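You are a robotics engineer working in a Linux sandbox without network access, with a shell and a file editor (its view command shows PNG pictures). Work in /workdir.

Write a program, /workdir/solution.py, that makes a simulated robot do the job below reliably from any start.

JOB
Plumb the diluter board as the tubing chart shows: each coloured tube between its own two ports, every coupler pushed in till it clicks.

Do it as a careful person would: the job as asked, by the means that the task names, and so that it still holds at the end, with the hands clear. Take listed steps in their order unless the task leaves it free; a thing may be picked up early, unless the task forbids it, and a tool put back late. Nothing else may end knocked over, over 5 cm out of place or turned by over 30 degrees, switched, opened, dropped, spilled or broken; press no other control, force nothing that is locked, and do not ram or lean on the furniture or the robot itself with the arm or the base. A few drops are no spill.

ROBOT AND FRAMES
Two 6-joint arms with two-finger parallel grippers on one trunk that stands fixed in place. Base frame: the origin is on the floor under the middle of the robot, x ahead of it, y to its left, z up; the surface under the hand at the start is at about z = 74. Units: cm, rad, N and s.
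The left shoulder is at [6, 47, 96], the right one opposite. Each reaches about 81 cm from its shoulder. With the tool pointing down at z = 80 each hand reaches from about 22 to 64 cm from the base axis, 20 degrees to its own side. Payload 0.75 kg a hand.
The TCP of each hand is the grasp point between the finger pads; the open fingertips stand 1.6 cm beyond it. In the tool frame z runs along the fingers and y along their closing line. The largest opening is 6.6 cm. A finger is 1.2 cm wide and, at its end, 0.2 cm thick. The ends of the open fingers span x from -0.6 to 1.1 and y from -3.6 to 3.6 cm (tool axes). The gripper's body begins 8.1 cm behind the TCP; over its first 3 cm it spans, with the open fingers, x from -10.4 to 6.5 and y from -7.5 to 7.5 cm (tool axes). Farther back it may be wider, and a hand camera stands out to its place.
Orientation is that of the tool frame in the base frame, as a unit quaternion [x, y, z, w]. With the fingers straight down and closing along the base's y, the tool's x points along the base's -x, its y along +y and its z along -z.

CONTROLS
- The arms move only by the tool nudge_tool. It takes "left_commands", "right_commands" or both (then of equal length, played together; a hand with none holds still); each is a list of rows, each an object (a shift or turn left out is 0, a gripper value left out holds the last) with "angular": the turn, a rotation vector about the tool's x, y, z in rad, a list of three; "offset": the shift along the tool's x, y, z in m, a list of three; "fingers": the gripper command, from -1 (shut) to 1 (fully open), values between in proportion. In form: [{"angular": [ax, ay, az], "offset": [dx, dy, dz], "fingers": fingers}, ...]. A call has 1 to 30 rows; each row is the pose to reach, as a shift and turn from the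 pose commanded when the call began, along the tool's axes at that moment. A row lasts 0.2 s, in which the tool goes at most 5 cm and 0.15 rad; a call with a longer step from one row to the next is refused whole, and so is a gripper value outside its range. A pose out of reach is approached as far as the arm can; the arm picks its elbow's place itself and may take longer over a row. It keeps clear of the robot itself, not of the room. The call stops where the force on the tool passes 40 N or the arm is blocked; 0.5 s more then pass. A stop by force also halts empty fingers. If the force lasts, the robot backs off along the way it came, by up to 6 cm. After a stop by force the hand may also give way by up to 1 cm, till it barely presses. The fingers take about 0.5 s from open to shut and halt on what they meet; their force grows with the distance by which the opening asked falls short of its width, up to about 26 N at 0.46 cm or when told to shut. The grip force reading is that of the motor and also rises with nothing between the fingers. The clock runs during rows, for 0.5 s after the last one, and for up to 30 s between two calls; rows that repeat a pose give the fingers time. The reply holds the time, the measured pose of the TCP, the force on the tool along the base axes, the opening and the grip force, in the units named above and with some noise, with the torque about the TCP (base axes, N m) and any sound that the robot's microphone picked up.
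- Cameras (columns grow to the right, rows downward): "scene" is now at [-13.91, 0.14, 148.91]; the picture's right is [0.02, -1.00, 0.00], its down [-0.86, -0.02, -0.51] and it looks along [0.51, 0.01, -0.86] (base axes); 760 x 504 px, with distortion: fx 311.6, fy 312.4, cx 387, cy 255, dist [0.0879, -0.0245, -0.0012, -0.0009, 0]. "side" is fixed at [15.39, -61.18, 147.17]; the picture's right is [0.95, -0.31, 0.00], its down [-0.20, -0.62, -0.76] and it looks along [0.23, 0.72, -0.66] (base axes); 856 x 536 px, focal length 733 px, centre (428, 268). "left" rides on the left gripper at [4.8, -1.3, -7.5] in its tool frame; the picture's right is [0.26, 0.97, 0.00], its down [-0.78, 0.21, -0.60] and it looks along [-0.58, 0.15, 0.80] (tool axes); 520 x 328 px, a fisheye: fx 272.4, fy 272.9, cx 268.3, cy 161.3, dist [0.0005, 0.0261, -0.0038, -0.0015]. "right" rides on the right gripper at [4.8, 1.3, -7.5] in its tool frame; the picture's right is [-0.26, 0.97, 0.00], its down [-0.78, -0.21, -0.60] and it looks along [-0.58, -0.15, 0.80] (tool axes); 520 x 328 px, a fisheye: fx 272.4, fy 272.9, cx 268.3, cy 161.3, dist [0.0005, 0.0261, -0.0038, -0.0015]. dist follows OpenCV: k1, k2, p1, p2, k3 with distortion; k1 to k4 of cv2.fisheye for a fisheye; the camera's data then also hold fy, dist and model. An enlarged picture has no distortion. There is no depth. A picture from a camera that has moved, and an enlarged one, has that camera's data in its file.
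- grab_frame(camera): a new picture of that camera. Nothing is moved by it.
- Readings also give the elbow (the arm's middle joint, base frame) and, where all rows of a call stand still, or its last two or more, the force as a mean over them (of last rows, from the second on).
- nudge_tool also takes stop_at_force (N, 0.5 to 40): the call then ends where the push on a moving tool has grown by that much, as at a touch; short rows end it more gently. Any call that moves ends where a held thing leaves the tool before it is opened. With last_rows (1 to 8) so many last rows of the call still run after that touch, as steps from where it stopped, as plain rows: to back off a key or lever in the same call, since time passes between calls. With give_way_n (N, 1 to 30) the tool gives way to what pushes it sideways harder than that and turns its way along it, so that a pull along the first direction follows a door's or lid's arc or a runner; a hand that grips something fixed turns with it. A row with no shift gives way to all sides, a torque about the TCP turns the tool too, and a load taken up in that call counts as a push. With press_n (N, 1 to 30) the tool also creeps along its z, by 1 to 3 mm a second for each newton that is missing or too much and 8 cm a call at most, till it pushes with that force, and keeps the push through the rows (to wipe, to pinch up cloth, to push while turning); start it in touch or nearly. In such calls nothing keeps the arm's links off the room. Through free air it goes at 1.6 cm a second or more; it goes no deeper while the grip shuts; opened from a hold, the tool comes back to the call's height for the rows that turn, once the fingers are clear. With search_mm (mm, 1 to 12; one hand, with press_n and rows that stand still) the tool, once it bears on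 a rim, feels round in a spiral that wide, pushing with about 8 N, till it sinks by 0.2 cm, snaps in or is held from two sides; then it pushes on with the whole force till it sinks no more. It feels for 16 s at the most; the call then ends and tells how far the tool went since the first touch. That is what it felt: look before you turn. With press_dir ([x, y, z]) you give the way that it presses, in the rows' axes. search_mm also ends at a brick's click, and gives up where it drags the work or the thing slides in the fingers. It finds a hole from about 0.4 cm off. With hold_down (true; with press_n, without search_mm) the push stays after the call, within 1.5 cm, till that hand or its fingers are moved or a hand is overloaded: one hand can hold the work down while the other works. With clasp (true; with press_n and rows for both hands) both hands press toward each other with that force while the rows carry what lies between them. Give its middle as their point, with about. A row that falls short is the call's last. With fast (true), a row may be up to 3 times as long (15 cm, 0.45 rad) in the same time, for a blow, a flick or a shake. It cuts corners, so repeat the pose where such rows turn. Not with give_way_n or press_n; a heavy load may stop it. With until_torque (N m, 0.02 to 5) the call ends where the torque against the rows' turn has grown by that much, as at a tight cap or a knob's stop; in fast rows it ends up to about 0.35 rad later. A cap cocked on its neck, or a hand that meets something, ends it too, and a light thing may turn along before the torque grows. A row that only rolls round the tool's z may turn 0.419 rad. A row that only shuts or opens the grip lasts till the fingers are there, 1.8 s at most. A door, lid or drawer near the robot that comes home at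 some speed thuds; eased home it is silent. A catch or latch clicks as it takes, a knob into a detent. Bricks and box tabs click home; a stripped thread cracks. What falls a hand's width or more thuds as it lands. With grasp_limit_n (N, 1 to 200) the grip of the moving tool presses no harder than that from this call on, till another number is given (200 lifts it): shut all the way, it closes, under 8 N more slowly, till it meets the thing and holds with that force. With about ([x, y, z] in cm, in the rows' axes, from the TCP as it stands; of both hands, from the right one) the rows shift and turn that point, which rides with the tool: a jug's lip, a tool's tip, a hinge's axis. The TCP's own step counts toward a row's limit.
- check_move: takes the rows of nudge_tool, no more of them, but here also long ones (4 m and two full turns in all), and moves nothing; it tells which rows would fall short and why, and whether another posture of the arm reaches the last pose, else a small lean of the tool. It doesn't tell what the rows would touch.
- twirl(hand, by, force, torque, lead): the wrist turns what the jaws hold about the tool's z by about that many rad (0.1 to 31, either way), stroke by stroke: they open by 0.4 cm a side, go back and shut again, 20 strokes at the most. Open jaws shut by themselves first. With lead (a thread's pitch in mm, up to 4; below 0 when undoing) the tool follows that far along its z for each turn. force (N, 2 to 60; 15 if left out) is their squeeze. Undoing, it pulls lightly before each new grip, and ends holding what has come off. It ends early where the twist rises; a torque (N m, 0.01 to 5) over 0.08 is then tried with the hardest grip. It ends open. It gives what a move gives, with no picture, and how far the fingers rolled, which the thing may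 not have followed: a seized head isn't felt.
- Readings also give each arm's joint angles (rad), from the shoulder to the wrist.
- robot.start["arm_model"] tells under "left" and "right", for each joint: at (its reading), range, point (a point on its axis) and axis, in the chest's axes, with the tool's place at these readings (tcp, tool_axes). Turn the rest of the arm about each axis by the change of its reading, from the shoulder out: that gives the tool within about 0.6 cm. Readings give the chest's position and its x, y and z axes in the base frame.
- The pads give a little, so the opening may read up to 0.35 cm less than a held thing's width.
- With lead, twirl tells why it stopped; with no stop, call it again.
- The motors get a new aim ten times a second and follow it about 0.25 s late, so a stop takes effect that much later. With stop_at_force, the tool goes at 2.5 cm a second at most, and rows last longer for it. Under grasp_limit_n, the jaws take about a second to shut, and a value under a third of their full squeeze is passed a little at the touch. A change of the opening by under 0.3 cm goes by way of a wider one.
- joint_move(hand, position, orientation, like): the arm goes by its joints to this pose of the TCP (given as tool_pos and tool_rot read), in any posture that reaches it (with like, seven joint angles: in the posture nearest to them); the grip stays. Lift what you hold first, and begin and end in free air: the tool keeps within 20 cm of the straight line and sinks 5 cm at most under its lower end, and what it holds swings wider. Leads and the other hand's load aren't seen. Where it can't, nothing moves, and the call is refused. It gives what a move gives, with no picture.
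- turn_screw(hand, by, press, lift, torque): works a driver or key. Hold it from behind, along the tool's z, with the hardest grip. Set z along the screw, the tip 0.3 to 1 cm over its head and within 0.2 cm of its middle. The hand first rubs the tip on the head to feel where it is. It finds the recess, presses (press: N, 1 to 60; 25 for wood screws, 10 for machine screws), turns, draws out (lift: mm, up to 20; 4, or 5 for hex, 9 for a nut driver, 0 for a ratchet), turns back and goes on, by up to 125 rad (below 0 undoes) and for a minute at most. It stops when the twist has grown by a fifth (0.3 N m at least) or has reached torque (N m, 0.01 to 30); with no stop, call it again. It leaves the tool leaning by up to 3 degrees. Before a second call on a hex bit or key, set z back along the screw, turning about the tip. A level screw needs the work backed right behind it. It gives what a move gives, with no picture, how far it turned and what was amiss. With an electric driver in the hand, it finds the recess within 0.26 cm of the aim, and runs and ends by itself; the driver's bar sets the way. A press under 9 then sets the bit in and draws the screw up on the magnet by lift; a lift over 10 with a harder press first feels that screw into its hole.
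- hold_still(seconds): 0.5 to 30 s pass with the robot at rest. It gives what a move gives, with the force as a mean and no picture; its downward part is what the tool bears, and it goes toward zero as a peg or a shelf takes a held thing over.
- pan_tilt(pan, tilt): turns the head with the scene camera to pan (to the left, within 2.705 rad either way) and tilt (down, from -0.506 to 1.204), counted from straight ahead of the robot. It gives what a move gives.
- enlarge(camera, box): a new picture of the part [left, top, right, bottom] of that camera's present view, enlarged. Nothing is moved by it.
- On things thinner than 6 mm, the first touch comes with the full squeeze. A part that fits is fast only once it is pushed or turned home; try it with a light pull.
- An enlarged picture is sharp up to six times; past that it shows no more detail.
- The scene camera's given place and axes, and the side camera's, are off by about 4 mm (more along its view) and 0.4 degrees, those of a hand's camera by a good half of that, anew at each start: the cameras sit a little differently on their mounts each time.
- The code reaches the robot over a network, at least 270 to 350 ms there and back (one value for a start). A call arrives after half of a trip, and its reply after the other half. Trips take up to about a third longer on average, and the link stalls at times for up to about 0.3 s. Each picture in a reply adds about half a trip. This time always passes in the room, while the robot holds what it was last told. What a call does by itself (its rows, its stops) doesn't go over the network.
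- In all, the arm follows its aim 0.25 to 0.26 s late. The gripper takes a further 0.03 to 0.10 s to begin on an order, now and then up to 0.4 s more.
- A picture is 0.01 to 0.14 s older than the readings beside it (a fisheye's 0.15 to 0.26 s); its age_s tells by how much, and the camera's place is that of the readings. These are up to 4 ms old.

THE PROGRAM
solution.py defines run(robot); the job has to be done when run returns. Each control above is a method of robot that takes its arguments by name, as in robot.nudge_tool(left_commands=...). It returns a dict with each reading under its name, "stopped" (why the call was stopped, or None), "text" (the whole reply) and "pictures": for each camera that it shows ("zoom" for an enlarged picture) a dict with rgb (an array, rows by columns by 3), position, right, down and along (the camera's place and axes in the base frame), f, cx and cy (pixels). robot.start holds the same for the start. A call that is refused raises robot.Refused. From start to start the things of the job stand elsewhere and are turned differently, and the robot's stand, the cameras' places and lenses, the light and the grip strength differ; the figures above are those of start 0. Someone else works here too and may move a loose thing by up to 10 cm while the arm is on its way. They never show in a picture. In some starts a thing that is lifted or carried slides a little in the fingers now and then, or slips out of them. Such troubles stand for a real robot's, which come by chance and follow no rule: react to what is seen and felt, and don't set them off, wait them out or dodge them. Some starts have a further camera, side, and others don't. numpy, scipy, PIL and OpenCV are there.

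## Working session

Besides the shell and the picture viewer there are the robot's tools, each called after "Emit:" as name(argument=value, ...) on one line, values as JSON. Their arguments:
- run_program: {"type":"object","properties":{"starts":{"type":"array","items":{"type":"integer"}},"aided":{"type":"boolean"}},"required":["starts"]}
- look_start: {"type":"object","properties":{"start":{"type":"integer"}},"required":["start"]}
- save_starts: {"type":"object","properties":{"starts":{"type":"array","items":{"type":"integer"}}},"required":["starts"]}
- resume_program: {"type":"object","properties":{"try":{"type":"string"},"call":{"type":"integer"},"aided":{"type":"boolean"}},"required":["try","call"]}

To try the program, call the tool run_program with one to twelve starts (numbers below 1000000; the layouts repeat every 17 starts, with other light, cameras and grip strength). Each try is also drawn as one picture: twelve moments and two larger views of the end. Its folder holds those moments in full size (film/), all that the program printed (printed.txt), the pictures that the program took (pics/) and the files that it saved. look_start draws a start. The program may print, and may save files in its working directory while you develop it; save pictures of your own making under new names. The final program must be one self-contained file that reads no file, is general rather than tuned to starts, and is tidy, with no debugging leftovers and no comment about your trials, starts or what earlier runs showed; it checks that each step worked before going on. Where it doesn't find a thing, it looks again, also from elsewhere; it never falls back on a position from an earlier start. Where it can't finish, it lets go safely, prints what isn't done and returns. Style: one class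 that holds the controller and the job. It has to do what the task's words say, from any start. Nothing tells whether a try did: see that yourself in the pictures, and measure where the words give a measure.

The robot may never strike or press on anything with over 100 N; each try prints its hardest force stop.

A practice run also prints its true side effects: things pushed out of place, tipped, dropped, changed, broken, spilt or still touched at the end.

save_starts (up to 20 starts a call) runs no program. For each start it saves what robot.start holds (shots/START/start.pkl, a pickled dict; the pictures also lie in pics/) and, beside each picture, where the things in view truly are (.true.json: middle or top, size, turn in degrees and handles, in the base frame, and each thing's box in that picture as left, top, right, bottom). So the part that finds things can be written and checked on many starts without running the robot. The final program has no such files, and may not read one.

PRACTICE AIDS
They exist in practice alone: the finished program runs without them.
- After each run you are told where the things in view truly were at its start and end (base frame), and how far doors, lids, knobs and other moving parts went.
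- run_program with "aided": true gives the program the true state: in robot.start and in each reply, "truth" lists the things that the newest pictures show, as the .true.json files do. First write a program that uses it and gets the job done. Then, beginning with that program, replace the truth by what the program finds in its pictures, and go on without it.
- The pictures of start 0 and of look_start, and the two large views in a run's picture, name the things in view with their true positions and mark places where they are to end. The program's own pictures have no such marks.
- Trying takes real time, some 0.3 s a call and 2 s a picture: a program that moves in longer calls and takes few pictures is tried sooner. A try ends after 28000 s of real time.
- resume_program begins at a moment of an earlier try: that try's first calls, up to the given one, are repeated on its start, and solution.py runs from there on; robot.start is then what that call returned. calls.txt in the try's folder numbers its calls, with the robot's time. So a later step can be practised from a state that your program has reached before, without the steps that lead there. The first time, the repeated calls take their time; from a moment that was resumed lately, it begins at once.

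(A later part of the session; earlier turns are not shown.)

```bash
cd /workdir; cat src/b_vision.py
```

```text
# ---------------------------------------------------------------- looking

HUES = {"blue": 220, "green": 139, "red": 2, "yellow": 47}
COLOURS = (*HUES, "black")


def ramp(values, zero, one):
    return np.clip((values - zero) / (one - zero), 0, 1)


def grey_cast(rgb):
    """The colour that this camera gives to the grey things that fill most of its view."""
    pixels = cv2.blur(rgb.astype(np.float32), (5, 5))[::4, ::4].reshape(-1, 3)
    pixels = pixels[(pixels.min(axis=1) > 35) & (pixels.max(axis=1) < 245)]
    return np.median(pixels / pixels.mean(axis=1, keepdims=True), axis=0)


def develop(shot, place, cast=None):
    """An enlarged picture, taken from this place, with its colour cast taken out."""
    cast = grey_cast(shot["rgb"]) if cast is None else cast
    rgb = cv2.GaussianBlur((shot["rgb"] / cast / 255).astype(np.float32), (0, 0), 0.7)
    value = rgb.max(axis=2)
    return {"rgb": rgb, "hsv": cv2.cvtColor(rgb, cv2.COLOR_RGB2HSV), "cast": cast,
            "shade": np.log(value + 0.03) + 0.6 * (value - rgb.min(axis=2)) / (value + 0.1),
            "eye": place[:3, 3], "view": inverse(place),
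            "f": shot["f"], "cx": shot["cx"], "cy": shot["cy"]}


def disc(radius):
    return cv2.getStructuringElement(cv2.MORPH_ELLIPSE, (2 * int(radius) + 1,) * 2)


def likeness(picture, colour, depth):
    """For each pixel, from 0 to 1, how much it looks like a tube of this colour at this depth."""
    hue, saturation, value = cv2.split(picture["hsv"])
    if colour in HUES:
        off_hue = np.abs((hue - HUES[colour] + 180) % 360 - 180)
        slack = 10 if colour == "yellow" else 24
        return ramp(off_hue, slack, slack / 2) * ramp(saturation, 0.3, 0.5)
    scale = picture["f"] / depth
    around = cv2.morphologyEx(cv2.medianBlur(value, 5), cv2.MORPH_CLOSE,
                              np.ones((2 * int(2.2 * scale) + 1,) * 2, np.uint8))
    dark = ramp(value / (around + 0.01), 0.6, np.interp(scale, (15, 25), (0.42, 0.28)))
    dark = cv2.morphologyEx(dark, cv2.MORPH_CLOSE, disc(4))
    return dark * ramp(saturation * value / (around + 0.01), 0.25, 0.12)


def cover(picture, bodies):
    """A mask of what these convex bodies, each a set of points, hide in the picture."""
    mask = np.zeros(picture["shade"].shape, np.uint8)
    for points in bodies:
        pixels = np.clip(project(picture, points), -9999, 9999).astype(np.int32)
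        cv2.fillConvexPoly(mask, cv2.convexHull(pixels), 1)
    return mask.astype(np.float32)


def scattered(spread, count):
    return np.random.default_rng(0).uniform(-1, 1, (int(count), len(spread))) * spread


def climb(score, trials, step, rounds=10):
    """The best parameters, and their score, found by scattering ever closer round the best."""
    random = np.random.default_rng(0)
    for _ in range(rounds):
        best = trials[np.argsort(-score(trials))[:8]]
        scatter = random.normal(size=(len(best), 40, len(step))) * step
        trials = np.concatenate([best, (best[:, None] + scatter).reshape(-1, len(step))])
        step = step * 0.8
    scores = score(trials)
    return trials[scores.argmax()], float(scores.max())


def fit_edges(picture, outline, start, spread, reach, hidden=None):
    """Lay a model's outline on the picture's edges, keeping within spread of start.

    outline(parameters) gives points and their outward directions. Returns the parameters and
    the share of the points in view that ended on an edge."""
    spread = np.asarray(spread, float)
    parameters = np.array(start, float)
    height, width = picture["shade"].shape
    for window in np.geomspace(max(reach, 2.5), 2.5, 6):
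        points, outward = outline(parameters)
        pixels = project(picture, points)
        normals = unit(project(picture, points + 0.01 * outward) - pixels)
        steps = np.arange(-np.ceil(window) - 1, np.ceil(window) + 1.1, 0.25)
        across = pixels[:, None] + steps[:, None] * normals[:, None]
        sideways = normals[:, None, ::-1] * [1, -1]
        profile = sum(sample(picture["rgb"], across + side * sideways) for side in (-1.5, 0, 1.5))
        slope = np.linalg.norm(profile[:, 8:] - profile[:, :-8], axis=2)
        slope /= profile.mean(axis=(1, 2))[:, None] + 0.15
        steps = steps[4:-4]
        peak = (slope * np.exp(-0.5 * (steps / window) ** 2)).argmax(axis=1)
        strength = slope[np.arange(len(peak)), peak]
        crest = np.maximum(slope - 0.6 * strength[:, None], 0)
        crest *= np.abs(steps - steps[peak][:, None]) < 2
        misses = (crest * steps).sum(axis=1) / (crest.sum(axis=1) + 1e-9)
        seen = ((pixels > 2) & (pixels < [width - 3, height - 3])).all(axis=1)
        if hidden is not None:
            seen &= sample(hidden, pixels[None])[0] < 0.5
        trust = seen * ramp(strength, 0.06, 0.3)
        gradient = np.column_stack([
            ((project(picture, outline(parameters + nudge)[0]) - pixels) * normals).sum(axis=1)
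            for nudge in np.diag(spread * 1e-3)]) * 1e3
        change = np.zeros(len(spread))
        for scale in (window, window / 2, window / 4):
            weights = 2 * trust / (1 + ((misses - gradient @ change) / scale) ** 2) ** 2
            change = np.linalg.solve(
                gradient.T * weights @ gradient + np.eye(len(spread)),
                gradient.T @ (weights * misses) - (parameters - start) / spread)
        parameters = parameters + change * spread
    on_edge = (np.abs(misses - gradient @ change) < 1.2) & (trust > 0.2)
    return parameters, on_edge.sum() / max(seen.sum(), 0.4 * len(seen))


# A coupler's profile, as (place along its axis, radius).
BARREL, STEM, TIP = 0.74, 0.32, 2.1
FRONT_RIM = np.array([(0.62, BARREL), (0.7, 0.66)])
REAR_RIM = np.array([(-1.7, BARREL), (-TIP, 0.49)])
TIP_RIM = np.array([(1.8, STEM), (TIP, 0.17)])


def silhouette(eye, centres, axis, stem=False):
    """Points on the outlines of couplers seen from eye, and the outward direction at each."""
    to_eye = eye - centres
    along = (to_eye * axis).sum(axis=-1, keepdims=True)
    away = np.maximum(np.linalg.norm(to_eye - along * axis, axis=-1, keepdims=True), 1.5)
    sideways = np.cross(axis, to_eye) / away
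    lengthways = axis * np.linalg.norm(to_eye, axis=-1, keepdims=True) / away
    sides = [(place, BARREL) for place in np.linspace(-1.6, 0.55, 12)]
    ends = [(FRONT_RIM, 1, (0.4, 0.46, 0.52, 0.58)), (REAR_RIM, -1, (0.37, 0.44))]
    if stem:
        sides += [(place, STEM) for place in np.linspace(1.1, 1.7, 4)]
        ends += [(FRONT_RIM, 1, (0.05, 0.15, 0.25, 0.63)), (TIP_RIM, 1, (0.03, 0.09))]
    points, outward = [], []
    for place, radius in sides:
        for sign in (1, -1):
            points.append(centres + place * axis
                          + sign * sideways * radius / np.sqrt(1 - (radius / away) ** 2))
            outward.append(sign * sideways)
    for rim, end, offsets in ends:
        for offset in offsets:
            bulge = np.sqrt(rim[:, 1] ** 2 - offset ** 2) * np.sign(end * (rim[:, 0] - along))
            places = along + (rim[:, 0] - along) * away / (away - bulge)
            place = end * (end * places).max(axis=-1, keepdims=True)
            for sign in (1, -1):
                points.append(centres + place * axis + sign * offset * sideways)
                outward.append(end * lengthways)
    return np.stack(points, axis=-2), np.stack(outward, axis=-2)


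def coupler_scores(picture, like, centres, axis, gap, hidden=None):
    """How well couplers at these places match the likeness image: 1 at best, 0 for no match."""
    def look(points):
        pixels = project(picture, points)
        seen = 1 if hidden is None else 1 - sample(hidden, pixels)
        return sample(like, pixels) * seen + 0.3 * (1 - seen)

    points, outward = silhouette(picture["eye"], centres, axis)
    contrast = look(points - gap * outward) - look(points + gap * outward)
    spine = look(centres[:, None] + np.array([-3.0, -2.5, -1.5, -0.7, 0.1, 1.7])[:, None]
                 * axis[:, None])
    return 0.7 * contrast.mean(axis=1) + spine @ [0.075, 0.075, 0.05, 0.05, 0.05, -0.15]


def edge_scores(picture, centres, axis, gap, hidden):
    """How much the picture changes across the outlines of couplers at these places, up to 1."""
    points, outward = silhouette(picture["eye"], centres, axis, stem=True)
    inside, outside = (sample(picture["rgb"], project(picture, points + side * outward))
                       for side in (-gap, gap))
    change = np.linalg.norm(inside - outside, axis=-1) / ((inside + outside).mean(axis=-1) + 0.1)
    seen = 1 - sample(hidden, project(picture, points))
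    return (np.tanh(4 * change) * seen + 0.5 * (1 - seen)).mean(axis=1)


def fit_coupler(picture, colour, centre, axis, reach, lean, hidden, pinch=None):
    """Find a coupler within reach (cm) and lean (rad) of a guess in a close picture.

    pinch is the closing line of the fingers if they hold it. Returns its centre and axis, how
    well its colour matches and how much of its outline lies on edges, both from 0 to 1."""
    depth = distance(centre, picture["eye"])
    like = likeness(picture, colour, depth)
    sideways = np.cross(axis, centre - picture["eye"]) if pinch is None else pinch
    shifts = axes(sideways, centre - picture["eye"])
    tilts = axes(axis, sideways)[:, :2]
    spread = np.array([min(reach, 2.0), reach, reach, lean, lean])
    step, slack = np.array([0.4, 0.15, 0.15, 0.08, 0.1]), np.array([0.6, 0.2, 0.2, 0.1, 0.15])
    if pinch is not None:
        spread[2:4] = step[2:4] = slack[2:4] = 0.03, 0.015

    def placed(parameters):
        return (centre + parameters[..., :3] @ shifts.T,
                unit(axis + parameters[..., 3:] @ tilts.T))

    def score(gap, edges):
        return lambda trials: (
            coupler_scores(picture, like, *placed(trials), max(gap, 0.1), hidden)
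            + (edges and edges * edge_scores(picture, *placed(trials), gap, hidden))
            - 0.02 * ((trials / spread) ** 2).sum(axis=1))

    def outline(parameters):
        return silhouette(picture["eye"], *placed(parameters), stem=True)

    def refined(start, slack, bonus=0.0):
        fine, on_edge = fit_edges(picture, outline, start, slack, 0.06 * picture["f"] / depth, hidden)
        return on_edge + bonus, on_edge, fine

    fits = [] if pinch is None else [refined(np.zeros(5), slack * [1, 1, 1, 1, 0.3], 0.12)]
    if not fits or fits[0][1] < 0.85:
        rough, _ = climb(score(0.25, 0), scattered(spread, 400 + 1500 * reach ** 2), step, 6)
        seeds = [[rough, 0 * rough]]
        if lean > 0.5:
            seeds += [[climb(score(0.25, 0), [*rough[:4], tilt] + scattered(step * [4, 4, 4, 3, 0], 900),
                             step * [1, 1, 1, 1, 0], 3)[0]] for tilt in (-1.4, -0.55, 0, 0.55, 1.4)]
        for guesses in seeds:
            near = np.concatenate([guess + scattered(step * 1.5, 1500) for guess in guesses])
            rough, _ = climb(score(0.07, 2), near, step / 2, 8)
            rough, _ = climb(score(0.035, 3), rough[None], step / 4, 6)
            found = placed(rough)[1]
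            oddness = (ramp(found[2], 0.15, 0.6) + angle_between(found, axis) / 3) * (pinch is None)
            fits += [refined(rough + [0, 0, 0, 0, tilt], slack, -0.3 * (abs(tilt) + oddness))
                     for tilt in (0, 0.1, -0.1)]
    _, on_edge, fine = max(fits, key=lambda fit: fit[0])
    match = coupler_scores(picture, like, *placed(fine[None]), 0.12, hidden)[0]
    return *placed(fine), match, on_edge


def coupler_cover(picture, centre, axis):
    """A mask of what this coupler hides."""
    frame = pose_of(centre, axes(axis, centre - picture["eye"]))
    return cover(picture, [carry(frame, np.concatenate([circle(radius + 0.04, 16) + place * UP
                                                        for place in places]))
                           for radius, places in ((BARREL, (-1.8, 0.7)), (STEM, (0.7, 2.0)))])


def circle(radius, count):
    angles = np.arange(count) * 2 * np.pi / count
    return radius * np.column_stack([np.cos(angles), np.sin(angles), np.zeros(count)])


def ring_contrast(picture, centres, radius, hidden=None):
    """How much paler than a port's ring, at each of these places, a circle of this radius is."""
    pale, dark = (project(picture, centres[:, None] + circle(size, 16)) for size in (radius, 0.64))
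    contrast = np.tanh(2 * (sample(picture["shade"], pale) - sample(picture["shade"], dark)))
    if hidden is None:
        return contrast.mean(axis=1)
    seen = 1 - np.maximum(sample(hidden, pale), sample(hidden, dark))
    return (contrast * seen).sum(axis=1) / np.maximum(seen.sum(axis=1), 10)


def ring_scores(picture, centres, hidden=None):
    return ring_contrast(picture, centres, RING_RADIUS + 0.19, hidden)


def fit_port(picture, centre, reach, hidden):
    """Find a port within reach of a guess: (centre, normal), or None.

    A port is a dark ring on a paler block, with a bright rim round its hole."""
    frame = axes(centre - picture["eye"], UP)
    spread = np.array([0.7, 1, 1]) * reach
    rim, ray = circle(1, 64), frame[:, 2]
    wall = RING_HEIGHT * (rim @ ray < 0)[:, None]

    def score(trials):
        centres = centre + trials @ frame.T
        return (ring_scores(picture, centres, hidden)
                + 0.4 * ring_contrast(picture, centres, HOLE_RIM, hidden)
                - 0.03 * ((trials / spread) ** 2).sum(axis=1))

    def outline(parameters):
        tilt = turn([*parameters[3:], 0])
        return (centre + frame @ parameters[:3] + (RING_RADIUS * rim - wall * UP) @ tilt.T,
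                unit(np.cross(ray, np.cross(UP, rim) @ tilt.T)))

    trials = scattered(spread, 600 + 2500 * reach ** 2)
    for _ in range(4):
        rough, _ = climb(score, trials, np.array([0.06, 0.1, 0.5]))
        fine, on_edge = fit_edges(picture, outline, [*rough, 0, 0], [0.2, 0.2, 1.0, 0.06, 0.06],
                                  0.1 * picture["f"] / distance(centre, picture["eye"]), hidden)
        found = centre + frame @ fine[:3]
        bright_rim = ring_contrast(picture, found[None], HOLE_RIM, hidden)[0]
        dark_ring = ring_scores(picture, found[None], hidden)[0]
        if bright_rim > 0.08 and 2 * on_edge + dark_ring + bright_rim > 2.4:
            return found, turn([*fine[3:], 0]) @ UP
        trials = trials[np.linalg.norm(trials[:, :2] - rough[:2], axis=1) > 0.4 * min(reach, 2)]
    return None


def board_pose(parameters):
    return pose_of([parameters[0], parameters[1], 0], turn([0, 0, parameters[2]]))


def find_board(picture):
    """The board's pose, from the pattern of its ten rings, and how clearly they show."""
    cell = 0.25
    xs, ys = np.arange(25, 80, cell), np.arange(-45, 45, cell)
    grid = np.stack(np.meshgrid(xs, ys, [PORT_Z], indexing="ij"), axis=-1)[:, :, 0]
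    rings = np.stack([ring_scores(picture, row) for row in grid]).astype(np.float32)

    def score(trials):
        places = (trials[:, :1] + 1j * trials[:, 1:2]
                  + np.exp(1j * trials[:, 2:]) * (PORT_XY @ [1, 1j]))
        cells = np.stack([places.imag - ys[0], places.real - xs[0]], axis=-1) / cell
        return sample(rings, cells).mean(axis=1)

    peaks = np.argwhere((rings == cv2.dilate(rings, disc(4))) & (rings > 0.25))
    peaks = peaks[np.argsort(-rings[tuple(peaks.T)])[:80]]
    if len(peaks) < 5:
        return np.eye(4), 0.0
    trials = np.array([[*(grid[tuple(peak)][:2] - turn([0, 0, yaw])[:2, :2] @ port), yaw]
                       for peak in peaks for port in PORT_XY[4:8]
                       for yaw in np.arange(-0.6, 0.61, 0.02)])
    best, match = climb(score, trials, np.array([0.15, 0.15, 0.01]))
    return board_pose(best), match


def finger_points(opening, sign, back, x, y):
    """Points of a finger, back from its end: x from -1 to 1 across it, y from 0 to 1 outward."""
    back, x, y = np.broadcast_arrays(back, x, y)
    thickness = (1 - y) * 0.088 * back + y * (0.17 + 0.29 * back)
    return np.stack([x * (0.55 + 0.27 * back), sign * (opening / 2 + thickness), 1.6 - back], axis=-1)


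def finger_cover(picture, tool, opening):
    corners = np.meshgrid([0, 6.0], [-1, 1], [0, 1])
    return cover(picture, [carry(tool, finger_points(opening, sign, *corners).reshape(-1, 3))
                           for sign in (1, -1)])


def fit_fingers(picture, tool, opening):
    """How far the fingers seem to lie from their place, in tool axes, and how sure that is."""
    back, across = np.linspace(0.15, 1.6, 10), np.linspace(-0.75, 0.75, 10)
    points = np.concatenate([finger_points(opening, sign, *edge) for sign in (1, -1)
                             for edge in ((back, 1, 1), (back, -1, 0), (0, across, 0))])
    outward = np.repeat(unit([direction for sign in (1, -1) for direction in
                              ((1, 0.3 * sign, 0.8), (0, -sign, 0), (0, -sign, 0))]), 10, axis=0)

    def score(trials):
        outside, inside = (sample(picture["shade"], project(
            picture, carry(tool, points + gap * outward + trials[:, None]))) for gap in (0.1, -0.1))
        return np.tanh(2 * (outside - inside)).mean(axis=1)

    rough, _ = climb(score, scattered([1, 1, 1], 4000), np.full(3, 0.1))
    return fit_edges(picture, lambda shift: (carry(tool, points + shift), outward @ tool[:3, :3].T),
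                     rough, np.full(3, 0.3), 0.06 * picture["f"] / 10)


def thick_spots(like, radius, count):
    """Pixels in the middle of the thickest patches of a likeness image, the thickest first."""
    mean = cv2.GaussianBlur(like, (0, 0), 0.6 * radius)
    spots = np.argwhere((mean == cv2.dilate(mean, disc(2 * radius))) & (mean > 0.35))
    kept = []
    for spot in spots[np.argsort(-mean[tuple(spots.T)])][:50 * count]:
        if len(kept) < count and all(distance(spot[::-1], other) > 2 * radius for other in kept):
            kept.append(spot[::-1].astype(float))
    return kept


def read_chart(picture, board):
    """The two ports of each colour, as the dots on the chart behind the board show; or None."""
    hue, saturation, _ = cv2.split(cv2.blur(picture["hsv"], (5, 5)))
    field = (np.abs(hue - 42) < 14) & (saturation > 0.14) & (saturation < 0.42)
    field = field * (1 - cover(picture, [carry(board, [(x, y, z) for x in (-60, 9) for y in (-40, 40)
                                                       for z in (TABLE_Z, 75.5)])]))
    field = cv2.morphologyEx(field.astype(np.uint8), cv2.MORPH_OPEN, disc(2))
    contours, _ = cv2.findContours(field, cv2.RETR_EXTERNAL, cv2.CHAIN_APPROX_SIMPLE)
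    if not contours:
        return None
    sheet = cv2.fillConvexPoly(np.zeros(field.shape, np.float32),
                               cv2.convexHull(max(contours, key=cv2.contourArea)), 1)
    depth = distance(carry(board, [18, 0, 87]), picture["eye"])
    dots = [dot for colour in COLOURS for dot in
            thick_spots(likeness(picture, colour, depth) * sheet, 0.7 * picture["f"] / depth, 2)]
    if len(dots) != len(PORTS):
        return None
    dots, pattern = np.array(dots), -PORT_XY[:, ::-1]
    scaled = [(points - points.mean(axis=0)) / points.std(axis=0) * pattern.std(axis=0)
              for points in (dots, pattern)]
    _, order = linear_sum_assignment(cdist(*scaled, "sqeuclidean"))
    mapping, _ = cv2.findHomography(dots, pattern[order])
    if mapping is None or np.abs(
            cv2.perspectiveTransform(dots[None], mapping)[0] - pattern[order]).max() > 1.2:
        return None
    names = np.array(list(PORTS))[order].reshape(-1, 2).tolist()
    return dict(zip(COLOURS, names))


def floor_under(board, point):
    x, y, _ = carry(inverse(board), point)
    return PLATE_Z if abs(x) < PLATE_X - 0.3 and abs(y) < PLATE_Y - 0.3 else TABLE_Z


def resting_height(axis):
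    """How high a coupler's centre is above what it lies or stands on."""
    sink = np.abs(axis[..., 2])
    return np.maximum(TIP * sink, 0.6 * sink + BARREL * np.sqrt(1 - sink ** 2))


def strand_score(like, start, toward, scale, length, swing):
    """How well a tube leaves the pixel start in about this direction, from 0 to 1.

    scale is the number of pixels to a cm."""
    def look(points):
        return sample(like, np.stack([points.real, points.imag], axis=-1))

    offsets, bends = np.meshgrid(np.linspace(-swing, swing, 21), np.linspace(-0.3, 0.3, 25))
    steps = 0.5 * scale * np.exp(1j * (heading_of(toward) + offsets.reshape(-1, 1)
                                       + bends.reshape(-1, 1) * np.arange(0, length, 0.5)))
    line = complex(*start) + np.cumsum(steps, axis=1)
    beside = (look(line + 1.6j * steps) + look(line - 1.6j * steps)) / 2
    return float((look(line) - beside).mean(axis=1).max())


def end_score(picture, like, centre, axis):
    """0 where a tube leaves this coupler's rear and none its front; less where it isn't so."""
    rear, front = project(picture, [centre - TIP * axis, centre + 0.7 * axis])
    scale = picture["f"] / distance(centre, picture["eye"])
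    return 0.3 * (strand_score(like, rear, rear - front, scale, 7, 0.7) - 1
                  - strand_score(like, front, front - rear, scale, 4, 1.2))


def resting_coupler(picture, like, board, pixel, outward_from=None):
    """The coupler that best explains a thick patch of the overview, and its score.

    It lies flat, or stands on its tip if its tube arches over from the port outward_from."""
    below = at_height(picture, pixel, 76.0)
    floor = floor_under(board, below)

    def placed(trials):
        heading, dip = trials[..., 2], np.clip(trials[..., 3], 0, 1.5)
        axis = np.stack([np.cos(heading) * np.cos(dip), np.sin(heading) * np.cos(dip),
                         -np.sin(dip)], axis=-1)
        height = floor + resting_height(axis) - 0.7 * axis[..., 2]
        return at_height(picture, pixel + trials[..., :2], height[..., None]) + 0.7 * axis, axis

    def score(trials):
        centres, axis = placed(trials)
        if outward_from is None:
            oddness = np.abs(axis[:, 2])
        else:
            usual = 0.6 * unit((centres - outward_from) * [1, 1, 0]) - 0.8 * UP
            oddness = 0.5 * np.linalg.norm(axis - usual, axis=1)
        end_on = ramp(np.abs(axis @ sight(picture, pixel)), 0.9, 1.0)
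        return coupler_scores(picture, like, centres, axis, 0.2) - 0.15 * oddness - 0.3 * end_on

    scale = picture["f"] / distance(picture["eye"], below)
    trials = np.random.default_rng(0).uniform([-0.5 * scale, -0.5 * scale, -np.pi, -0.5],
                                              [0.5 * scale, 0.5 * scale, np.pi, 1.4], (1000, 4))
    step = np.array([0.15 * scale, 0.15 * scale, 0.15, 0.15])
    best, _ = climb(score, trials, step, 5)
    fits = [climb(score, best + [[0, 0, flip, 0]], step / 2, 5) for flip in (0, np.pi)]
    return max(((placed(fit), match + end_score(picture, like, *placed(fit))) for fit, match in fits),
               key=lambda fit: fit[1])


def upright_coupler(picture, like, centre):
    """The coupler that stands in a port with its centre near this place, and its score."""
    def score(shifts):
        return (coupler_scores(picture, like, centre + shifts, np.tile(-UP, (len(shifts), 1)), 0.2)
                - 0.1 * (shifts ** 2).sum(axis=1))

    shift, match = climb(score, scattered([0.5, 0.5, 0.5], 200), np.full(3, 0.1), 3)
    return (centre + shift, -UP), match
```

```bash
cd /workdir; cat src/c_plan.py
```

```text
# ---------------------------------------------------------------- shapes and ways

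GRIP_ANGLE = np.radians(52)     # between the fingers and a coupler that is to be plugged in
FINGER_CORNER = np.array([0.55, 0.0, 1.6])
NECK = 3.4                      # from a coupler's centre to where its tube can be gripped instead
HELD_WIDTH, PICK_OPENING, WIDE_OPENING = 1.3, 2.7, 5.0
SEATED_Z, HOVER_Z = 78.85, 82.8
STANDOFF = 0.65                 # of a tube's length: how far a loose end stands from an upright one
LONGEST_TUBE = 45.0
DECK_X, DECK_Z = 17.7, 84.1     # the arms keep out of what is behind and below this edge
TABLE_TOP = (-31, 11), (-42, 27.5)      # in the board's frame

# The board's parts, as (x from, x to, y from, y to, top).
BOARD_PARTS = np.array(
    [(-PLATE_X, PLATE_X, -PLATE_Y, PLATE_Y, PLATE_Z), (-5.5, 5.2, 17.3, 20.7, PORT_Z),
     (-5.5, 5.2, -20.7, -17.3, PORT_Z), (3.2, 6.4, -4.6, 4.6, 78.4),
     (-5.4, -3.4, -12.0, 12.0, 77.3), (-5.3, -3.5, -8.9, -7.1, 79.2),
     (-0.5, 0.5, 20.7, 23.0, 77.2), (-0.5, 0.5, -23.0, -20.7, 77.2)]
    + [(x - 2.0, x + 1.4, y - 1.5, y + 1.5, PORT_Z) for x, y in PORT_XY if abs(y) < 15])
KNOB = (-4.4, -8.0)


def box_points(low, high, spacing=1.5):
    """Points all over the surface of a box."""
    lines = [np.linspace(a, b, int(np.ceil((b - a) / spacing)) + 1) for a, b in zip(low, high)]
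    points = np.stack(np.meshgrid(*lines), axis=-1).reshape(-1, 3)
    return points[((points == low) | (points == high)).any(axis=1)]


@functools.cache
def gripper_points(opening):
    """The surface of a gripper, its cameras and its wrist, in the tool frame."""
    grid = np.meshgrid([0, 0.5, 1, 1.6, 2.4, 3.4, 4.5, 5.6, 6.8, 8], [-1, 0, 1], [0, 1])
    fingers = [finger_points(opening, sign, *grid).reshape(-1, 3) for sign in (1, -1)]
    return np.concatenate(fingers + [
        box_points((-3.5, -7.5, -10.4), (2.6, 7.5, -8.0)),
        box_points((3.0, -2.4, -11.0), (6.3, 2.4, -7.0)),
        box_points((-11.2, -2.2, -13.8), (-5.0, 2.2, -9.6), 2.1),
        box_points((-3.5, -3.5, -23.0), (3.5, 3.5, -11.0), 2.4)])


@functools.cache
def gripper_tree(opening):
    return cKDTree(gripper_points(opening))


def solid_gaps(points, parts):
    """How far points in the board's frame are from the table, the chart and these parts."""
    x, y, z = np.moveaxis(points, -1, 0)
    gaps = np.minimum(z - TABLE_Z, 11.5 + 0.35 * (z - TABLE_Z) - x)
    low = z < parts[:, 4].max() + 2
    x, y, z = x[low, None], y[low, None], z[low, None]
    beyond = np.stack([np.maximum(parts[:, 0] - x, x - parts[:, 1]),
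                       np.maximum(parts[:, 2] - y, y - parts[:, 3]), z - parts[:, 4]])
    outside = np.linalg.norm(np.maximum(beyond, 0), axis=0) + np.minimum(beyond.max(axis=0), 0)
    gaps[low] = np.minimum(gaps[low], outside.min(axis=1))
    return gaps


def arch(first, second, length):
    """Points along a tube whose couplers' centres are this far apart when it lies straight."""
    part = np.linspace(0, 1, 25)[:, None]
    (start, leave), (end, arrive) = [(centre - TIP * axis, -axis) for centre, axis in (first, second)]
    for handle in np.arange(1.0, length):
        curve = ((1 - part) ** 3 * start + 3 * (1 - part) ** 2 * part * (start + handle * leave)
                 + 3 * (1 - part) * part ** 2 * (end + handle * arrive) + part ** 3 * end)
        if np.linalg.norm(np.diff(curve, axis=0), axis=1).sum() > length - 2 * TIP:
            break
    return curve


def grasp_pose(centre, axis, inward, angle, aside):
    """The tool's pose on a coupler, the fingers coming in along inward, at angle to its axis.

    The coupler lies aside from the middle between the fingers. Their ends stay well behind the
    barrel's front, which has to reach the port."""
    rotation = axes(np.cos(angle) * axis + np.sin(angle) * inward, axis)
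    standing = ramp(abs(axis[2]), 0.2, 0.6)
    lowest = max(np.cos(angle), 0) * 2 * FINGER_CORNER[0] + 1.2 * abs(rotation[2, 1]) * (1 - standing)
    depth = 0.57 - lowest + 0.25 * standing
    corner = centre - 0.15 * axis + depth * inward - aside * rotation[:, 1]
    return pose_of(corner - rotation @ FINGER_CORNER, rotation)


def neck_of(held):
    """How far behind the usual place the fingers have this coupler."""
    return float((held[0] - FINGER_CORNER) @ held[1]) - 0.15


def backed_off(grasp, back):
    """The pose from which the fingers slide onto a coupler."""
    return shifted(grasp, back * unit(UP - 2 * grasp[:3, 2]))


def posed(held, centre, axis, inward):
    """The tool's pose that has the held coupler at this place, the fingers coming along inward."""
    rotation = axes(axis, inward) @ axes(held[1], UP).T
    return pose_of(centre - rotation @ held[0], rotation)


def moved(pose, coupler):
    return carry(pose, coupler[0]), pose[:3, :3] @ coupler[1]


def standing_at(place, port):
    """A loose coupler that stands on its tip at this place, its tube arching over from the port."""
    axis = 0.6 * unit((place - port) * [1, 1, 0]) - 0.8 * UP
    return np.array([*place[:2], TABLE_Z + resting_height(axis)]), axis


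def along_line(stops, count):
    """Evenly spaced points on the line through these stops."""
    run = np.concatenate([[0], np.cumsum(np.linalg.norm(np.diff(stops, axis=0), axis=1) + 1e-6)])
    marks = np.linspace(0, run[-1], count)
    return np.column_stack([np.interp(marks, run, column) for column in np.transpose(stops)])


def swing_onto(direction, goal):
    """The least turn, as a rotation vector, that takes one direction onto another."""
    normal = np.cross(direction, goal)
    return normal / max(np.linalg.norm(normal), 1e-9) * angle_between(direction, goal)


def tilt_and_yaw(start, end):
    """The turn from one pose to another, as a tilt (a level rotation vector) and then a yaw."""
    rotation = end[:3, :3] @ start[:3, :3].T
    tilt = swing_onto(rotation[2], UP)
    return tilt, heading_of(rotation @ turn(tilt)[0])


def carrying(start, point, stops, tilt, yaw, timing):
    """Tool poses that take a point of the tool by the stops, while it tilts and yaws.

    timing gives the shares of the way at which tilting, then yawing, begin and end."""
    stops = np.array([carry(start, point), *stops])
    rate = np.linalg.norm(tilt) / (timing[1] - timing[0]) + abs(yaw) / (timing[3] - timing[2])
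    count = int(max(np.linalg.norm(np.diff(stops, axis=0), axis=1).sum() / 2, rate / 0.09)) + 2
    path = []
    for share, place in zip(np.linspace(0, 1, count), along_line(stops, count)):
        rotation = (turn(UP * yaw * ramp(share, *timing[2:]))
                    @ turn(tilt * ramp(share, *timing[:2])) @ start[:3, :3])
        path.append(pose_of(place - rotation @ point, rotation))
    return path[1:]


def trailed(loose, stops, length, standoff):
    """Where a tube's loose end comes to rest when the other goes by the stops.

    standoff is the share of the tube's length that the ends are then apart at the most."""
    loose = loose[:2]
    for share, held in zip(np.linspace(0, 1, 40), along_line(stops, 40)[:, :2]):
        reach = length * (1 - (1 - standoff) * ramp(share, 0, 0.5))
        loose = held + unit(loose - held) * np.clip(distance(loose, held), 0.85 * reach, reach)
    return np.array([*loose, TABLE_Z + BARREL])
```

```bash
cd /workdir; sed -n 1,420p src/d_job.py
```

```text
# ---------------------------------------------------------------- the job

TIMINGS = ((0.05, 0.55, 0.35, 1.0), (0.05, 0.95, 0.05, 0.95), (0.45, 1.0, 0.0, 0.6))
SHIFT_ANGLES = np.radians([52, 70, 90, 115])
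SHIFT_COST = 2.5
BLOCKED_FORCE = 12.0            # N, upward on a hand that has landed on something
TRIES_PER_TUBE = (6, 12, 16)    # after the first, second and last round of the tubes


class Plumber:
    """Finds the board, the chart and the tubes, and plugs the couplers in one at a time.

    Places are those that the scene camera sees; drift is what each arm's readings add to them.
    A held coupler is given in the tool frame.
    """

    def __init__(self, robot):
        self.robot = robot
        self.readings = dict(robot.start)
        self.lenses = robot.start["pictures"]
        self.drift = {hand: np.zeros(3) for hand in SIDE}
        self.command = dict.fromkeys(SIDE)
        self.lead = {hand: np.zeros(6) for hand in SIDE}
        self.trim = {hand: np.zeros(6) for hand in SIDE}
        self.mount = {hand: inverse(self.tool(hand)) @ camera_pose(self.lenses[hand])
                      for hand in SIDE}
        self.cast = {}
        self.head = None
        self.board = None
        self.chart = {}
        self.seated = {}
        self.loose = {colour: [] for colour in COLOURS}
        self.lying = {colour: np.zeros((0, 3)) for colour in COLOURS}
        self.length = dict.fromkeys(COLOURS, 24.0)
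        self.held = None
        self.clicked = False
        self.failures = []
        self.phantoms = {colour: [] for colour in COLOURS}
        self.shifts = dict.fromkeys(COLOURS, 0)

    # ------------------------------------------------------------ moving

    def call(self, control, **arguments):
        reply = getattr(self.robot, control)(**arguments)
        self.readings.update(reply)
        self.clicked |= "snap" in reply["text"]
        return reply

    def tool(self, hand):
        return pose_of(self.readings[f"{hand}_tool_pos"] - self.drift[hand],
                       Rotation.from_quat(self.readings[f"{hand}_tool_rot"]).as_matrix())

    def opening(self, hand):
        return self.readings[f"{hand}_grip_width"]

    def joints(self, hand, pose):
        return joints_for(hand, shifted(pose, self.drift[hand]))

    def take_over(self, hand):
        """Command the arm to where it is, so that the relative moves that follow add up truly."""
        joints = self.joints(hand, self.tool(hand))
        pose = self.command[hand] = tool_at(hand, joints - sag(hand, joints))
        with contextlib.suppress(self.robot.Refused):
            self.call("joint_move", hand=hand, position=list(pose[:3, 3]),
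                      orientation=list(Rotation.from_matrix(pose[:3, :3]).as_quat()),
                      like=list(self.readings[f"{hand}_joint angles"]))

    def drive(self, hand, targets, opening=None, loads=0):
        """Take the joints through the targets, each led by its lag. False if the arm was stopped.

        loads, one for each target, lead the joints further so that the tool bears on something."""
        aims = []
        for before, target in zip([self.joints(hand, self.tool(hand)), *targets], targets):
            self.lead[hand] = np.where(np.abs(target - before) > 8e-4,
                                       np.sign(target - before) * PLAY, self.lead[hand])
            aims.append(target + self.lead[hand] + self.trim[hand] - sag(hand, target))
        poses = [tool_at(hand, aim) for aim in np.add(aims, loads)]
        while poses:
            if self.command[hand] is None:
                self.take_over(hand)
            poses = [pose for start, end in itertools.pairwise([self.command[hand], *poses])
                     for pose in straight(start, end, 4.8, 0.12)]
            steps = list(itertools.takewhile(
                lambda step: np.linalg.norm(rotvec_of(step)) < 2.0,
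                [inverse(self.command[hand]) @ pose for pose in poses[:30]]))
            rows = [{"offset": list(step[:3, 3] / 100), "angular": list(rotvec_of(step))}
                    for step in steps]
            if opening is not None:
                rows[0]["fingers"] = opening / 3.3 - 1
            try:
                reply = self.call("nudge_tool", **{f"{hand}_commands": rows})
            except self.robot.Refused:
                return False
            self.command[hand], poses = poses[len(rows) - 1], poses[len(rows):]
            if reply["stopped"] or "out of reach" in reply["text"]:
                self.command[hand] = None
            if reply["stopped"]:
                return False
        return True

    def follow(self, hand, path, opening=None):
        """A long move, with time to settle at its end. False if it was stopped."""
        self.trim[hand] = np.zeros(6)
        return self.drive(hand, [self.joints(hand, pose) for pose in [*path, path[-1]]], opening)

    def slide(self, hand, shift):
        """A short, straight move. False if it was stopped."""
        path = straight(self.tool(hand), shifted(self.tool(hand), shift), 1.2)
        return self.drive(hand, [self.joints(hand, pose) for pose in path])

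    def miss(self, hand, goal, onward):
        """How far the tool is from the goal; the way in which it will go on counts little."""
        offset = self.tool(hand)[:3, 3] - goal[:3, 3]
        return distance(offset, 0.6 * (offset @ onward) * onward)

    def ease(self, hand, goal, onward, within, opening=None):
        """Bring the tool to within this distance of the goal. False if it can't get there.

        Each joint runs up to the goal the way in which it will go on, so that its friction is
        the same every time, and what is left over is made up for in the next run-up."""
        path = straight(self.tool(hand), shifted(goal, -0.5 * onward), 1.2)
        if self.strain(hand, [*path, goal], slack=0.09) == np.inf:
            return False
        target = self.joints(hand, goal)
        step = self.joints(hand, shifted(goal, 0.5 * onward)) - target
        run_up = np.copysign(np.maximum(np.abs(step), 0.004), step)
        way = [self.joints(hand, pose) for pose in path[:-1]]
        for _ in range(4):
            way += [target - share * run_up for share in (1, 1, 0.65, 0.3, 0, 0)]
            if not self.drive(hand, way, opening):
                return False
            if self.readings[f"{hand}_contact_force"][2] > BLOCKED_FORCE or self.command[hand] is None:
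                break
            left, way = target - self.joints(hand, self.tool(hand)), []
            self.trim[hand] = np.clip(self.trim[hand] + 0.65 * left, -MOST_TRIM, MOST_TRIM)
            if self.miss(hand, goal, onward) < within:
                break
        return self.miss(hand, goal, onward) < 1.0

    def push(self, hand, shift, forces):
        """Shift the held coupler, then make its tip bear with each of these forces in turn."""
        tool = self.tool(hand)
        targets = [self.joints(hand, pose) for pose in straight(tool, shifted(tool, shift), 0.2)]
        loads = yielding(hand, targets[-1], self.held[0] + TIP * self.held[1],
                         [np.zeros(3)] * len(targets) + list(forces))
        return self.drive(hand, targets + targets[-1:] * len(forces), loads=loads)

    def grip(self, hand, opening):
        self.call("nudge_tool", **{f"{hand}_commands": [{"fingers": opening / 3.3 - 1}]})

    def travel(self, hand, goal, opening=WIDE_OPENING):
        """Take the empty hand to a pose by its joints, over whatever is in the way."""
        first, last = self.joints(hand, self.tool(hand)), self.joints(hand, goal)
        count = int(np.abs(last - first).max() / 0.09) + 12
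        shares = np.linspace(0, 1, count)[1:, None]
        tubes, ways = self.arches(), []
        for hop, wait in ((0, 0), (0.15, 0), (0.2, 0.15), (0.35, 0.2), (0.5, 0.25)):
            joints = first + (last - first) * ramp(shares, wait, 1 - wait)
            joints[:, 1:2] -= hop * ramp(np.minimum(shares, 1 - shares), 0, 0.25)
            path = [shifted(tool_at(hand, row), -self.drift[hand]) for row in joints]
            crowding = self.crowding(hand, path[1:-1], opening, tubes, room=2.0)
            ways.append((min(crowding, 100 - 2 * hop) + hop, path))
            if crowding == 0:
                break
        return self.follow(hand, min(ways, key=lambda way: way[0])[1], opening)

    def park(self, hand):
        """Take the hand out of the scene camera's view of the table."""
        goal = pose_of([28, 45 * SIDE[hand], 102], axes(-UP, level(np.pi)))
        for _ in range(3):
            if distance(self.tool(hand)[:3, 3], goal[:3, 3]) < 5 or self.travel(hand, goal):
                break
            self.slide(hand, 4 * UP)
        self.command[hand] = None

    # ------------------------------------------------------------ looking

    def look(self, camera, place, points):
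        """An enlarged picture of these points by a camera that is now at this place."""
        lens = self.lenses[camera]
        local = unit(carry(inverse(place), points))
        off_axis = np.arccos(local[:, 2:])
        radius = off_axis if lens.get("model") == "fisheye" else np.tan(off_axis)
        pixels = unit(local[:, :2] + 1e-9) * radius * lens["f"] + [lens["cx"], lens["cy"]]
        size = np.array(lens["rgb"].shape[1::-1])
        low = np.clip(pixels.min(axis=0), 0, size - 60)
        high = np.clip(pixels.max(axis=0), low + 60, size)
        shot = self.call("enlarge", camera=camera,
                         box=[int(edge) for edge in (*low, *high)])["pictures"]["zoom"]
        picture = develop(shot, place, self.cast.get(camera))
        self.cast[camera] = picture["cast"]
        return picture

    def hand_look(self, hand, points, margin):
        """A picture of these points by the hand's camera, and a mask of the fingers in it."""
        place = self.tool(hand) @ self.mount[hand]
        corners = np.array([(x, y, 0) for x in (-1, 1) for y in (-1, 1)]) @ place[:3, :3].T
        around = np.reshape(points, (-1, 1, 3)) + margin * corners
        picture = self.look(hand, place, around.reshape(-1, 3))
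        return picture, finger_cover(picture, self.tool(hand), self.opening(hand))

    def aim_head(self, pan, tilt):
        self.call("pan_tilt", pan=pan, tilt=tilt)
        self.head = camera_pose(self.call("grab_frame", camera="scene")["pictures"]["scene"])

    def scene_look(self, frame, xs, ys, zs):
        return self.look("scene", self.head, carry(frame, list(itertools.product(xs, ys, zs))))

    def find_board_and_chart(self):
        for pan, tilt in ((0, 0.85), (0.15, 0.75), (-0.15, 0.95), (0, 0.7)):
            self.cast.pop("scene", None)
            self.aim_head(pan, tilt)
            board, match = find_board(self.scene_look(np.eye(4), (28, 72), (-40, 40), [TABLE_Z]))
            if match > 0.3:
                self.board = board
                self.chart = read_chart(self.scene_look(board, [17], (-32, 32), (70, 104)), board)
                if self.chart:
                    return True
        return False

    def port(self, name, z=PORT_Z):
        return carry(self.board, [*PORTS[name], z])

    def calibrate(self, hand):
        """Set the hand's camera by its fingers, and the arm's drift by two rings on the board."""
        rings = [self.port(name) for name, (_, y) in PORTS.items() if y * SIDE[hand] > 15]
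        middle = np.mean(rings, axis=0)
        toward = heading_of(middle - shoulder(hand))
        fingers_seen = False
        for height, swing in ((7, 0), (9, 0.4), (6, -0.4), (11, 0)):
            self.travel(hand, pose_of(middle + height * UP + 1.5 * level(toward + swing),
                                      axes(-UP, -level(toward + swing))), 3.6)
            if not fingers_seen:
                tool = self.tool(hand)
                picture, _ = self.hand_look(hand, carry(tool, [0, 0, 0.5]), 4.0)
                shift, on_edge = fit_fingers(picture, tool, self.opening(hand))
                fingers_seen = on_edge > 0.6
                self.mount[hand] = shifted(self.mount[hand], -shift * fingers_seen)
            picture, hidden = self.hand_look(hand, rings, 5.0)
            guess, _ = climb(lambda trials: sum(ring_scores(picture, ring + trials) for ring in rings),
                             scattered([4, 4, 3], 20000), np.full(3, 0.15))
            fits = [fit_port(picture, ring + guess, 0.6, hidden) for ring in rings]
            if fingers_seen and all(fits):
                self.drift[hand] += np.mean([fit[0] for fit in fits], axis=0) - middle
                return True
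        return False

    def anchor(self, colour):
        """The centre of this tube's coupler that is already plugged in, or None."""
        ports = [name for name in self.chart[colour] if name in self.seated]
        return self.port(ports[0], SEATED_Z) if ports else None

    def open_ports(self, colour):
        return [name for name in self.chart[colour] if name not in self.seated]

    def on_board(self, points, margin=0.2):
        """Whether these points are over the board, or behind it."""
        x, y, _ = np.moveaxis(carry(inverse(self.board), points), -1, 0)
        return (x > -PLATE_X - margin) & (np.abs(y) < PLATE_Y + margin)

    def spot(self, picture, colour, hidden=0):
        """What looks like a coupler of this colour in a picture of the table: (coupler, score)."""
        depth = distance(at_height(picture, np.array(picture["shade"].shape[::-1]) / 2, 76),
                         picture["eye"])
        like = likeness(picture, colour, depth) * (1 - hidden) * cover(
            picture, [carry(self.board, list(itertools.product(*TABLE_TOP, [TABLE_Z])))])
        others = np.max([likeness(picture, other, depth) for other in HUES if other != colour], axis=0)
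        clear = cv2.erode(like, np.ones((2, 2))) * (cv2.dilate(others, disc(4)) < 0.3)
        pixels = np.argwhere(clear > 0.7)[::3, ::-1]
        points = at_height(picture, pixels.reshape(-1, 2), 74.5)
        if self.anchor(colour) is None:
            self.lying[colour] = np.concatenate([self.lying[colour], points[~self.on_board(points)]])
        upright = [upright_coupler(picture, like, self.port(name, SEATED_Z + 0.7))
                   for name in PORTS if name not in self.seated]
        found = [(coupler, match + end_score(picture, like, *coupler))
                 for coupler, match in upright if match > 0.6]
        if colour == "black":
            like = like * (1 - cover(picture, [carry(self.board, [*place, z] + circle(1.1, 12))
                                               for place in (*PORT_XY, KNOB) for z in (PORT_Z, 79)]))
        found += [resting_coupler(picture, like, self.board, pixel, self.anchor(colour))
                  for pixel in thick_spots(like, 0.7 * picture["f"] / depth, 12)]
        if self.anchor(colour) is not None:
            plugged = self.anchor(colour) - picture["eye"]
            found = [(coupler, match) for coupler, match in found if distance(plugged, 0)
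                     * angle_between(coupler[0] - picture["eye"], plugged) > 3]
        return [(coupler, match - 0.15 * self.on_board(coupler[0])) for coupler, match in found]

    def believe(self, colour, sightings):
        """Take the likeliest of these sightings for the tube's loose couplers."""
        def credit(sighting):
            (centre, _), match = sighting
            return match - 0.2 * sum(distance(centre, place) < 3 for place in self.phantoms[colour])

        anchor, kept = self.anchor(colour), []
        for coupler, match in sorted(sightings, key=credit, reverse=True):
            ends = [centre for (centre, _), _ in kept] + ([] if anchor is None else [anchor])
            if match > 0.4 and len(ends) < 2 and all(
                    4 < distance(coupler[0], end) < LONGEST_TUBE for end in ends):
                kept.append((coupler, match))
        self.loose[colour] = [coupler for coupler, _ in kept]
        if len(kept) == 2 and min(match for _, match in kept) > 0.47:
            span = distance(*(centre for centre, _ in self.loose[colour]))
            self.length[colour] = max(self.length[colour], span)

    def survey(self):
        """Check the plugged couplers, and find the loose ones, in a fresh overview."""
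        picture = self.scene_look(self.board, (-31, 16), (-42, 29), [TABLE_Z])
        for name, colour in list(self.seated.items()):
            seat = self.port(name, SEATED_Z)
            barrel = project(picture, seat + 0.9 * UP + scattered([0.4, 0.4, 0.6], 100))
            like = likeness(picture, colour, distance(seat, picture["eye"]))
            if sample(like, barrel[None]).mean() < 0.05:
                del self.seated[name]
        for colour in COLOURS:
            self.lying[colour] = np.zeros((0, 3))
            self.believe(colour, self.spot(picture, colour) if self.open_ports(colour) else [])

    def search(self, colour):
        """Look over the table for this tube with the hands' cameras, and plan from what they see."""
        sightings = []
        for hand, ys in (("left", (18, 0)), ("right", (-16, -32))):
            for x, y in itertools.product((-22, -3), ys):
                middle = carry(self.board, [x, y, TABLE_Z])
                toward = level(heading_of(middle - shoulder(hand)))
                pose = pose_of(middle + 22 * UP - 4 * toward, axes(-UP - 0.3 * toward, -toward))
                if self.strain(hand, [pose]) < np.inf and self.travel(hand, pose, 6.6):
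                    picture, hidden = self.hand_look(hand, middle, 14)
                    sightings += self.spot(picture, colour, hidden)
            self.park(hand)
        for _ in range(3):
            self.believe(colour, sightings)
            plan = self.plan(colour)
            if plan["cost"] < np.inf:
                break
            sightings = [(coupler, match) for coupler, match in sightings
                         if all(distance(coupler[0], centre) > 3 for centre, _ in self.loose[colour])]
        return plan

    # ------------------------------------------------------------ planning

    def strain(self, hand, poses, slack=0.0):
        """A cost for nearness to the joints' limits; infinite where the arm can't follow."""
        joints = np.array([self.joints(hand, pose) for pose in poses])
        margins = np.minimum(joints - JOINTS_LOW, JOINTS_HIGH - joints)
        if margins.min() < -slack or np.abs(np.diff(joints, axis=0)).max(initial=0) > 0.6:
            return np.inf
        return 2 * float(ramp(margins, 0.35, 0).max(axis=0).sum())

    def arches(self, in_hand=None):
        """Points along the tubes that rise from the board, but only a stub of the one in hand."""
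        points = [np.zeros((0, 3))]
        for colour, names in self.chart.items():
            ends = [(self.port(name, SEATED_Z), -UP) for name in names if name in self.seated]
            if len(ends) == 1 and colour != in_hand:
                ends += self.loose[colour][:1]
            if len(ends) == 2:
                points.append(arch(*ends, self.length[colour]))
            elif ends:
                points.append(ends[0][0] + np.outer(np.arange(2.5, 8), UP))
        return np.concatenate(points)

    def crowding(self, hand, poses, opening, tubes, held=None, room=1.0):
        """A cost for the hand's nearness to things; infinite where it would hit a solid one.

        Along a path, as against a few poses on the spot, each touch of a tube adds up."""
        if self.board is None:
            return 0.0 if min(pose[2, 3] for pose in poses) > 92 else np.inf
        body = gripper_points(opening)
        if held is not None:
            body = np.concatenate([body, held[0] + np.outer([0.7, 1.5, TIP + 0.2], held[1])])
        wanted = room * np.clip(0.25 * (1.6 - body[:, 2]), 0.15, 1.5) + (room - 1)
        points = np.array([carry(pose, body) for pose in poses])
        plugs = [(x - 0.8, x + 0.8, y - 0.8, y + 0.8, SEATED_Z + TIP + 0.3)
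                 for x, y in (PORTS[name] for name in self.seated)]
        gaps = solid_gaps(carry(inverse(self.board), points), np.array([*BOARD_PARTS, *plugs]))
        deck = ((points + self.drift[hand])[..., ::2] - [DECK_X, DECK_Z]).max(axis=-1).min()
        if gaps.min() < 0 or deck < -1:
            return np.inf
        cost = 4 * float(ramp(gaps / wanted, 1, 0).max() + 2 * ramp(deck, room, -1))
        if len(tubes):
            near = gripper_tree(opening).query([carry(inverse(pose), tubes) for pose in poses],
                                               distance_upper_bound=3)[0]
            stiffness = 0.4 + ramp(tubes[:, 2], 86, 81)
            touches = (ramp(near, 0.8 + 0.7 * room, 0.5) * stiffness).sum(axis=1)
            cost += float(touches.max() + 0.7 * touches.sum() * (len(poses) > 4))
        return cost

    def snagging(self, colour, grasp):
        """A cost for other tubes that the fingers would meet or catch in this grasp."""
        others = carry(inverse(grasp), np.concatenate(
            [points for other, points in self.lying.items() if other != colour]))
        if not len(others):
            return 0.0
        near = min(gripper_tree(width).query(others)[0].min() for width in (HELD_WIDTH, PICK_OPENING))
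        return 9 * float(ramp(near, 0.9, 0.2))

    def distrust(self, pose):
        """A cost for each time that picking or plugging has failed in about this pose."""
        return 2.5 * sum(distance(failed[:3, 3], pose[:3, 3]) < 2
                         and angle_between(failed[:3, 2], pose[:3, 2]) < 0.3
                         for failed in self.failures)

    def stranding(self, end):
        """A cost for leaving a tube's end at this place: too near the board or the table's edge."""
        x, y, _ = carry(inverse(self.board), end)
        return 8 * ramp(x, -14, -8) + 4 * ramp(x, -24, -29) + 4 * ramp(abs(y), 20, 27)

    def grasps(self, hand, colour, coupler, angles, neck=0.0):
        """The ways in which this hand can take the coupler, the cheapest first: (cost, grasp)."""
        centre, axis = coupler
        anchor, tubes = self.anchor(colour), self.arches(colour)
        if anchor is not None:
            tubes = np.concatenate([tubes, arch((anchor, -UP), coupler, self.length[colour])[:-5]])
        lying = abs(axis[2]) < 0.25
        rolls = [0, 0.2, -0.2, 0.4, -0.4] if lying else np.radians(np.arange(-120, 121, 15))
        spare = (0.85 if neck else 0.45) * np.array([0, 1, -1])
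        asides = spare if lying and self.on_board(centre, margin=3) else [0]
        found = []
```

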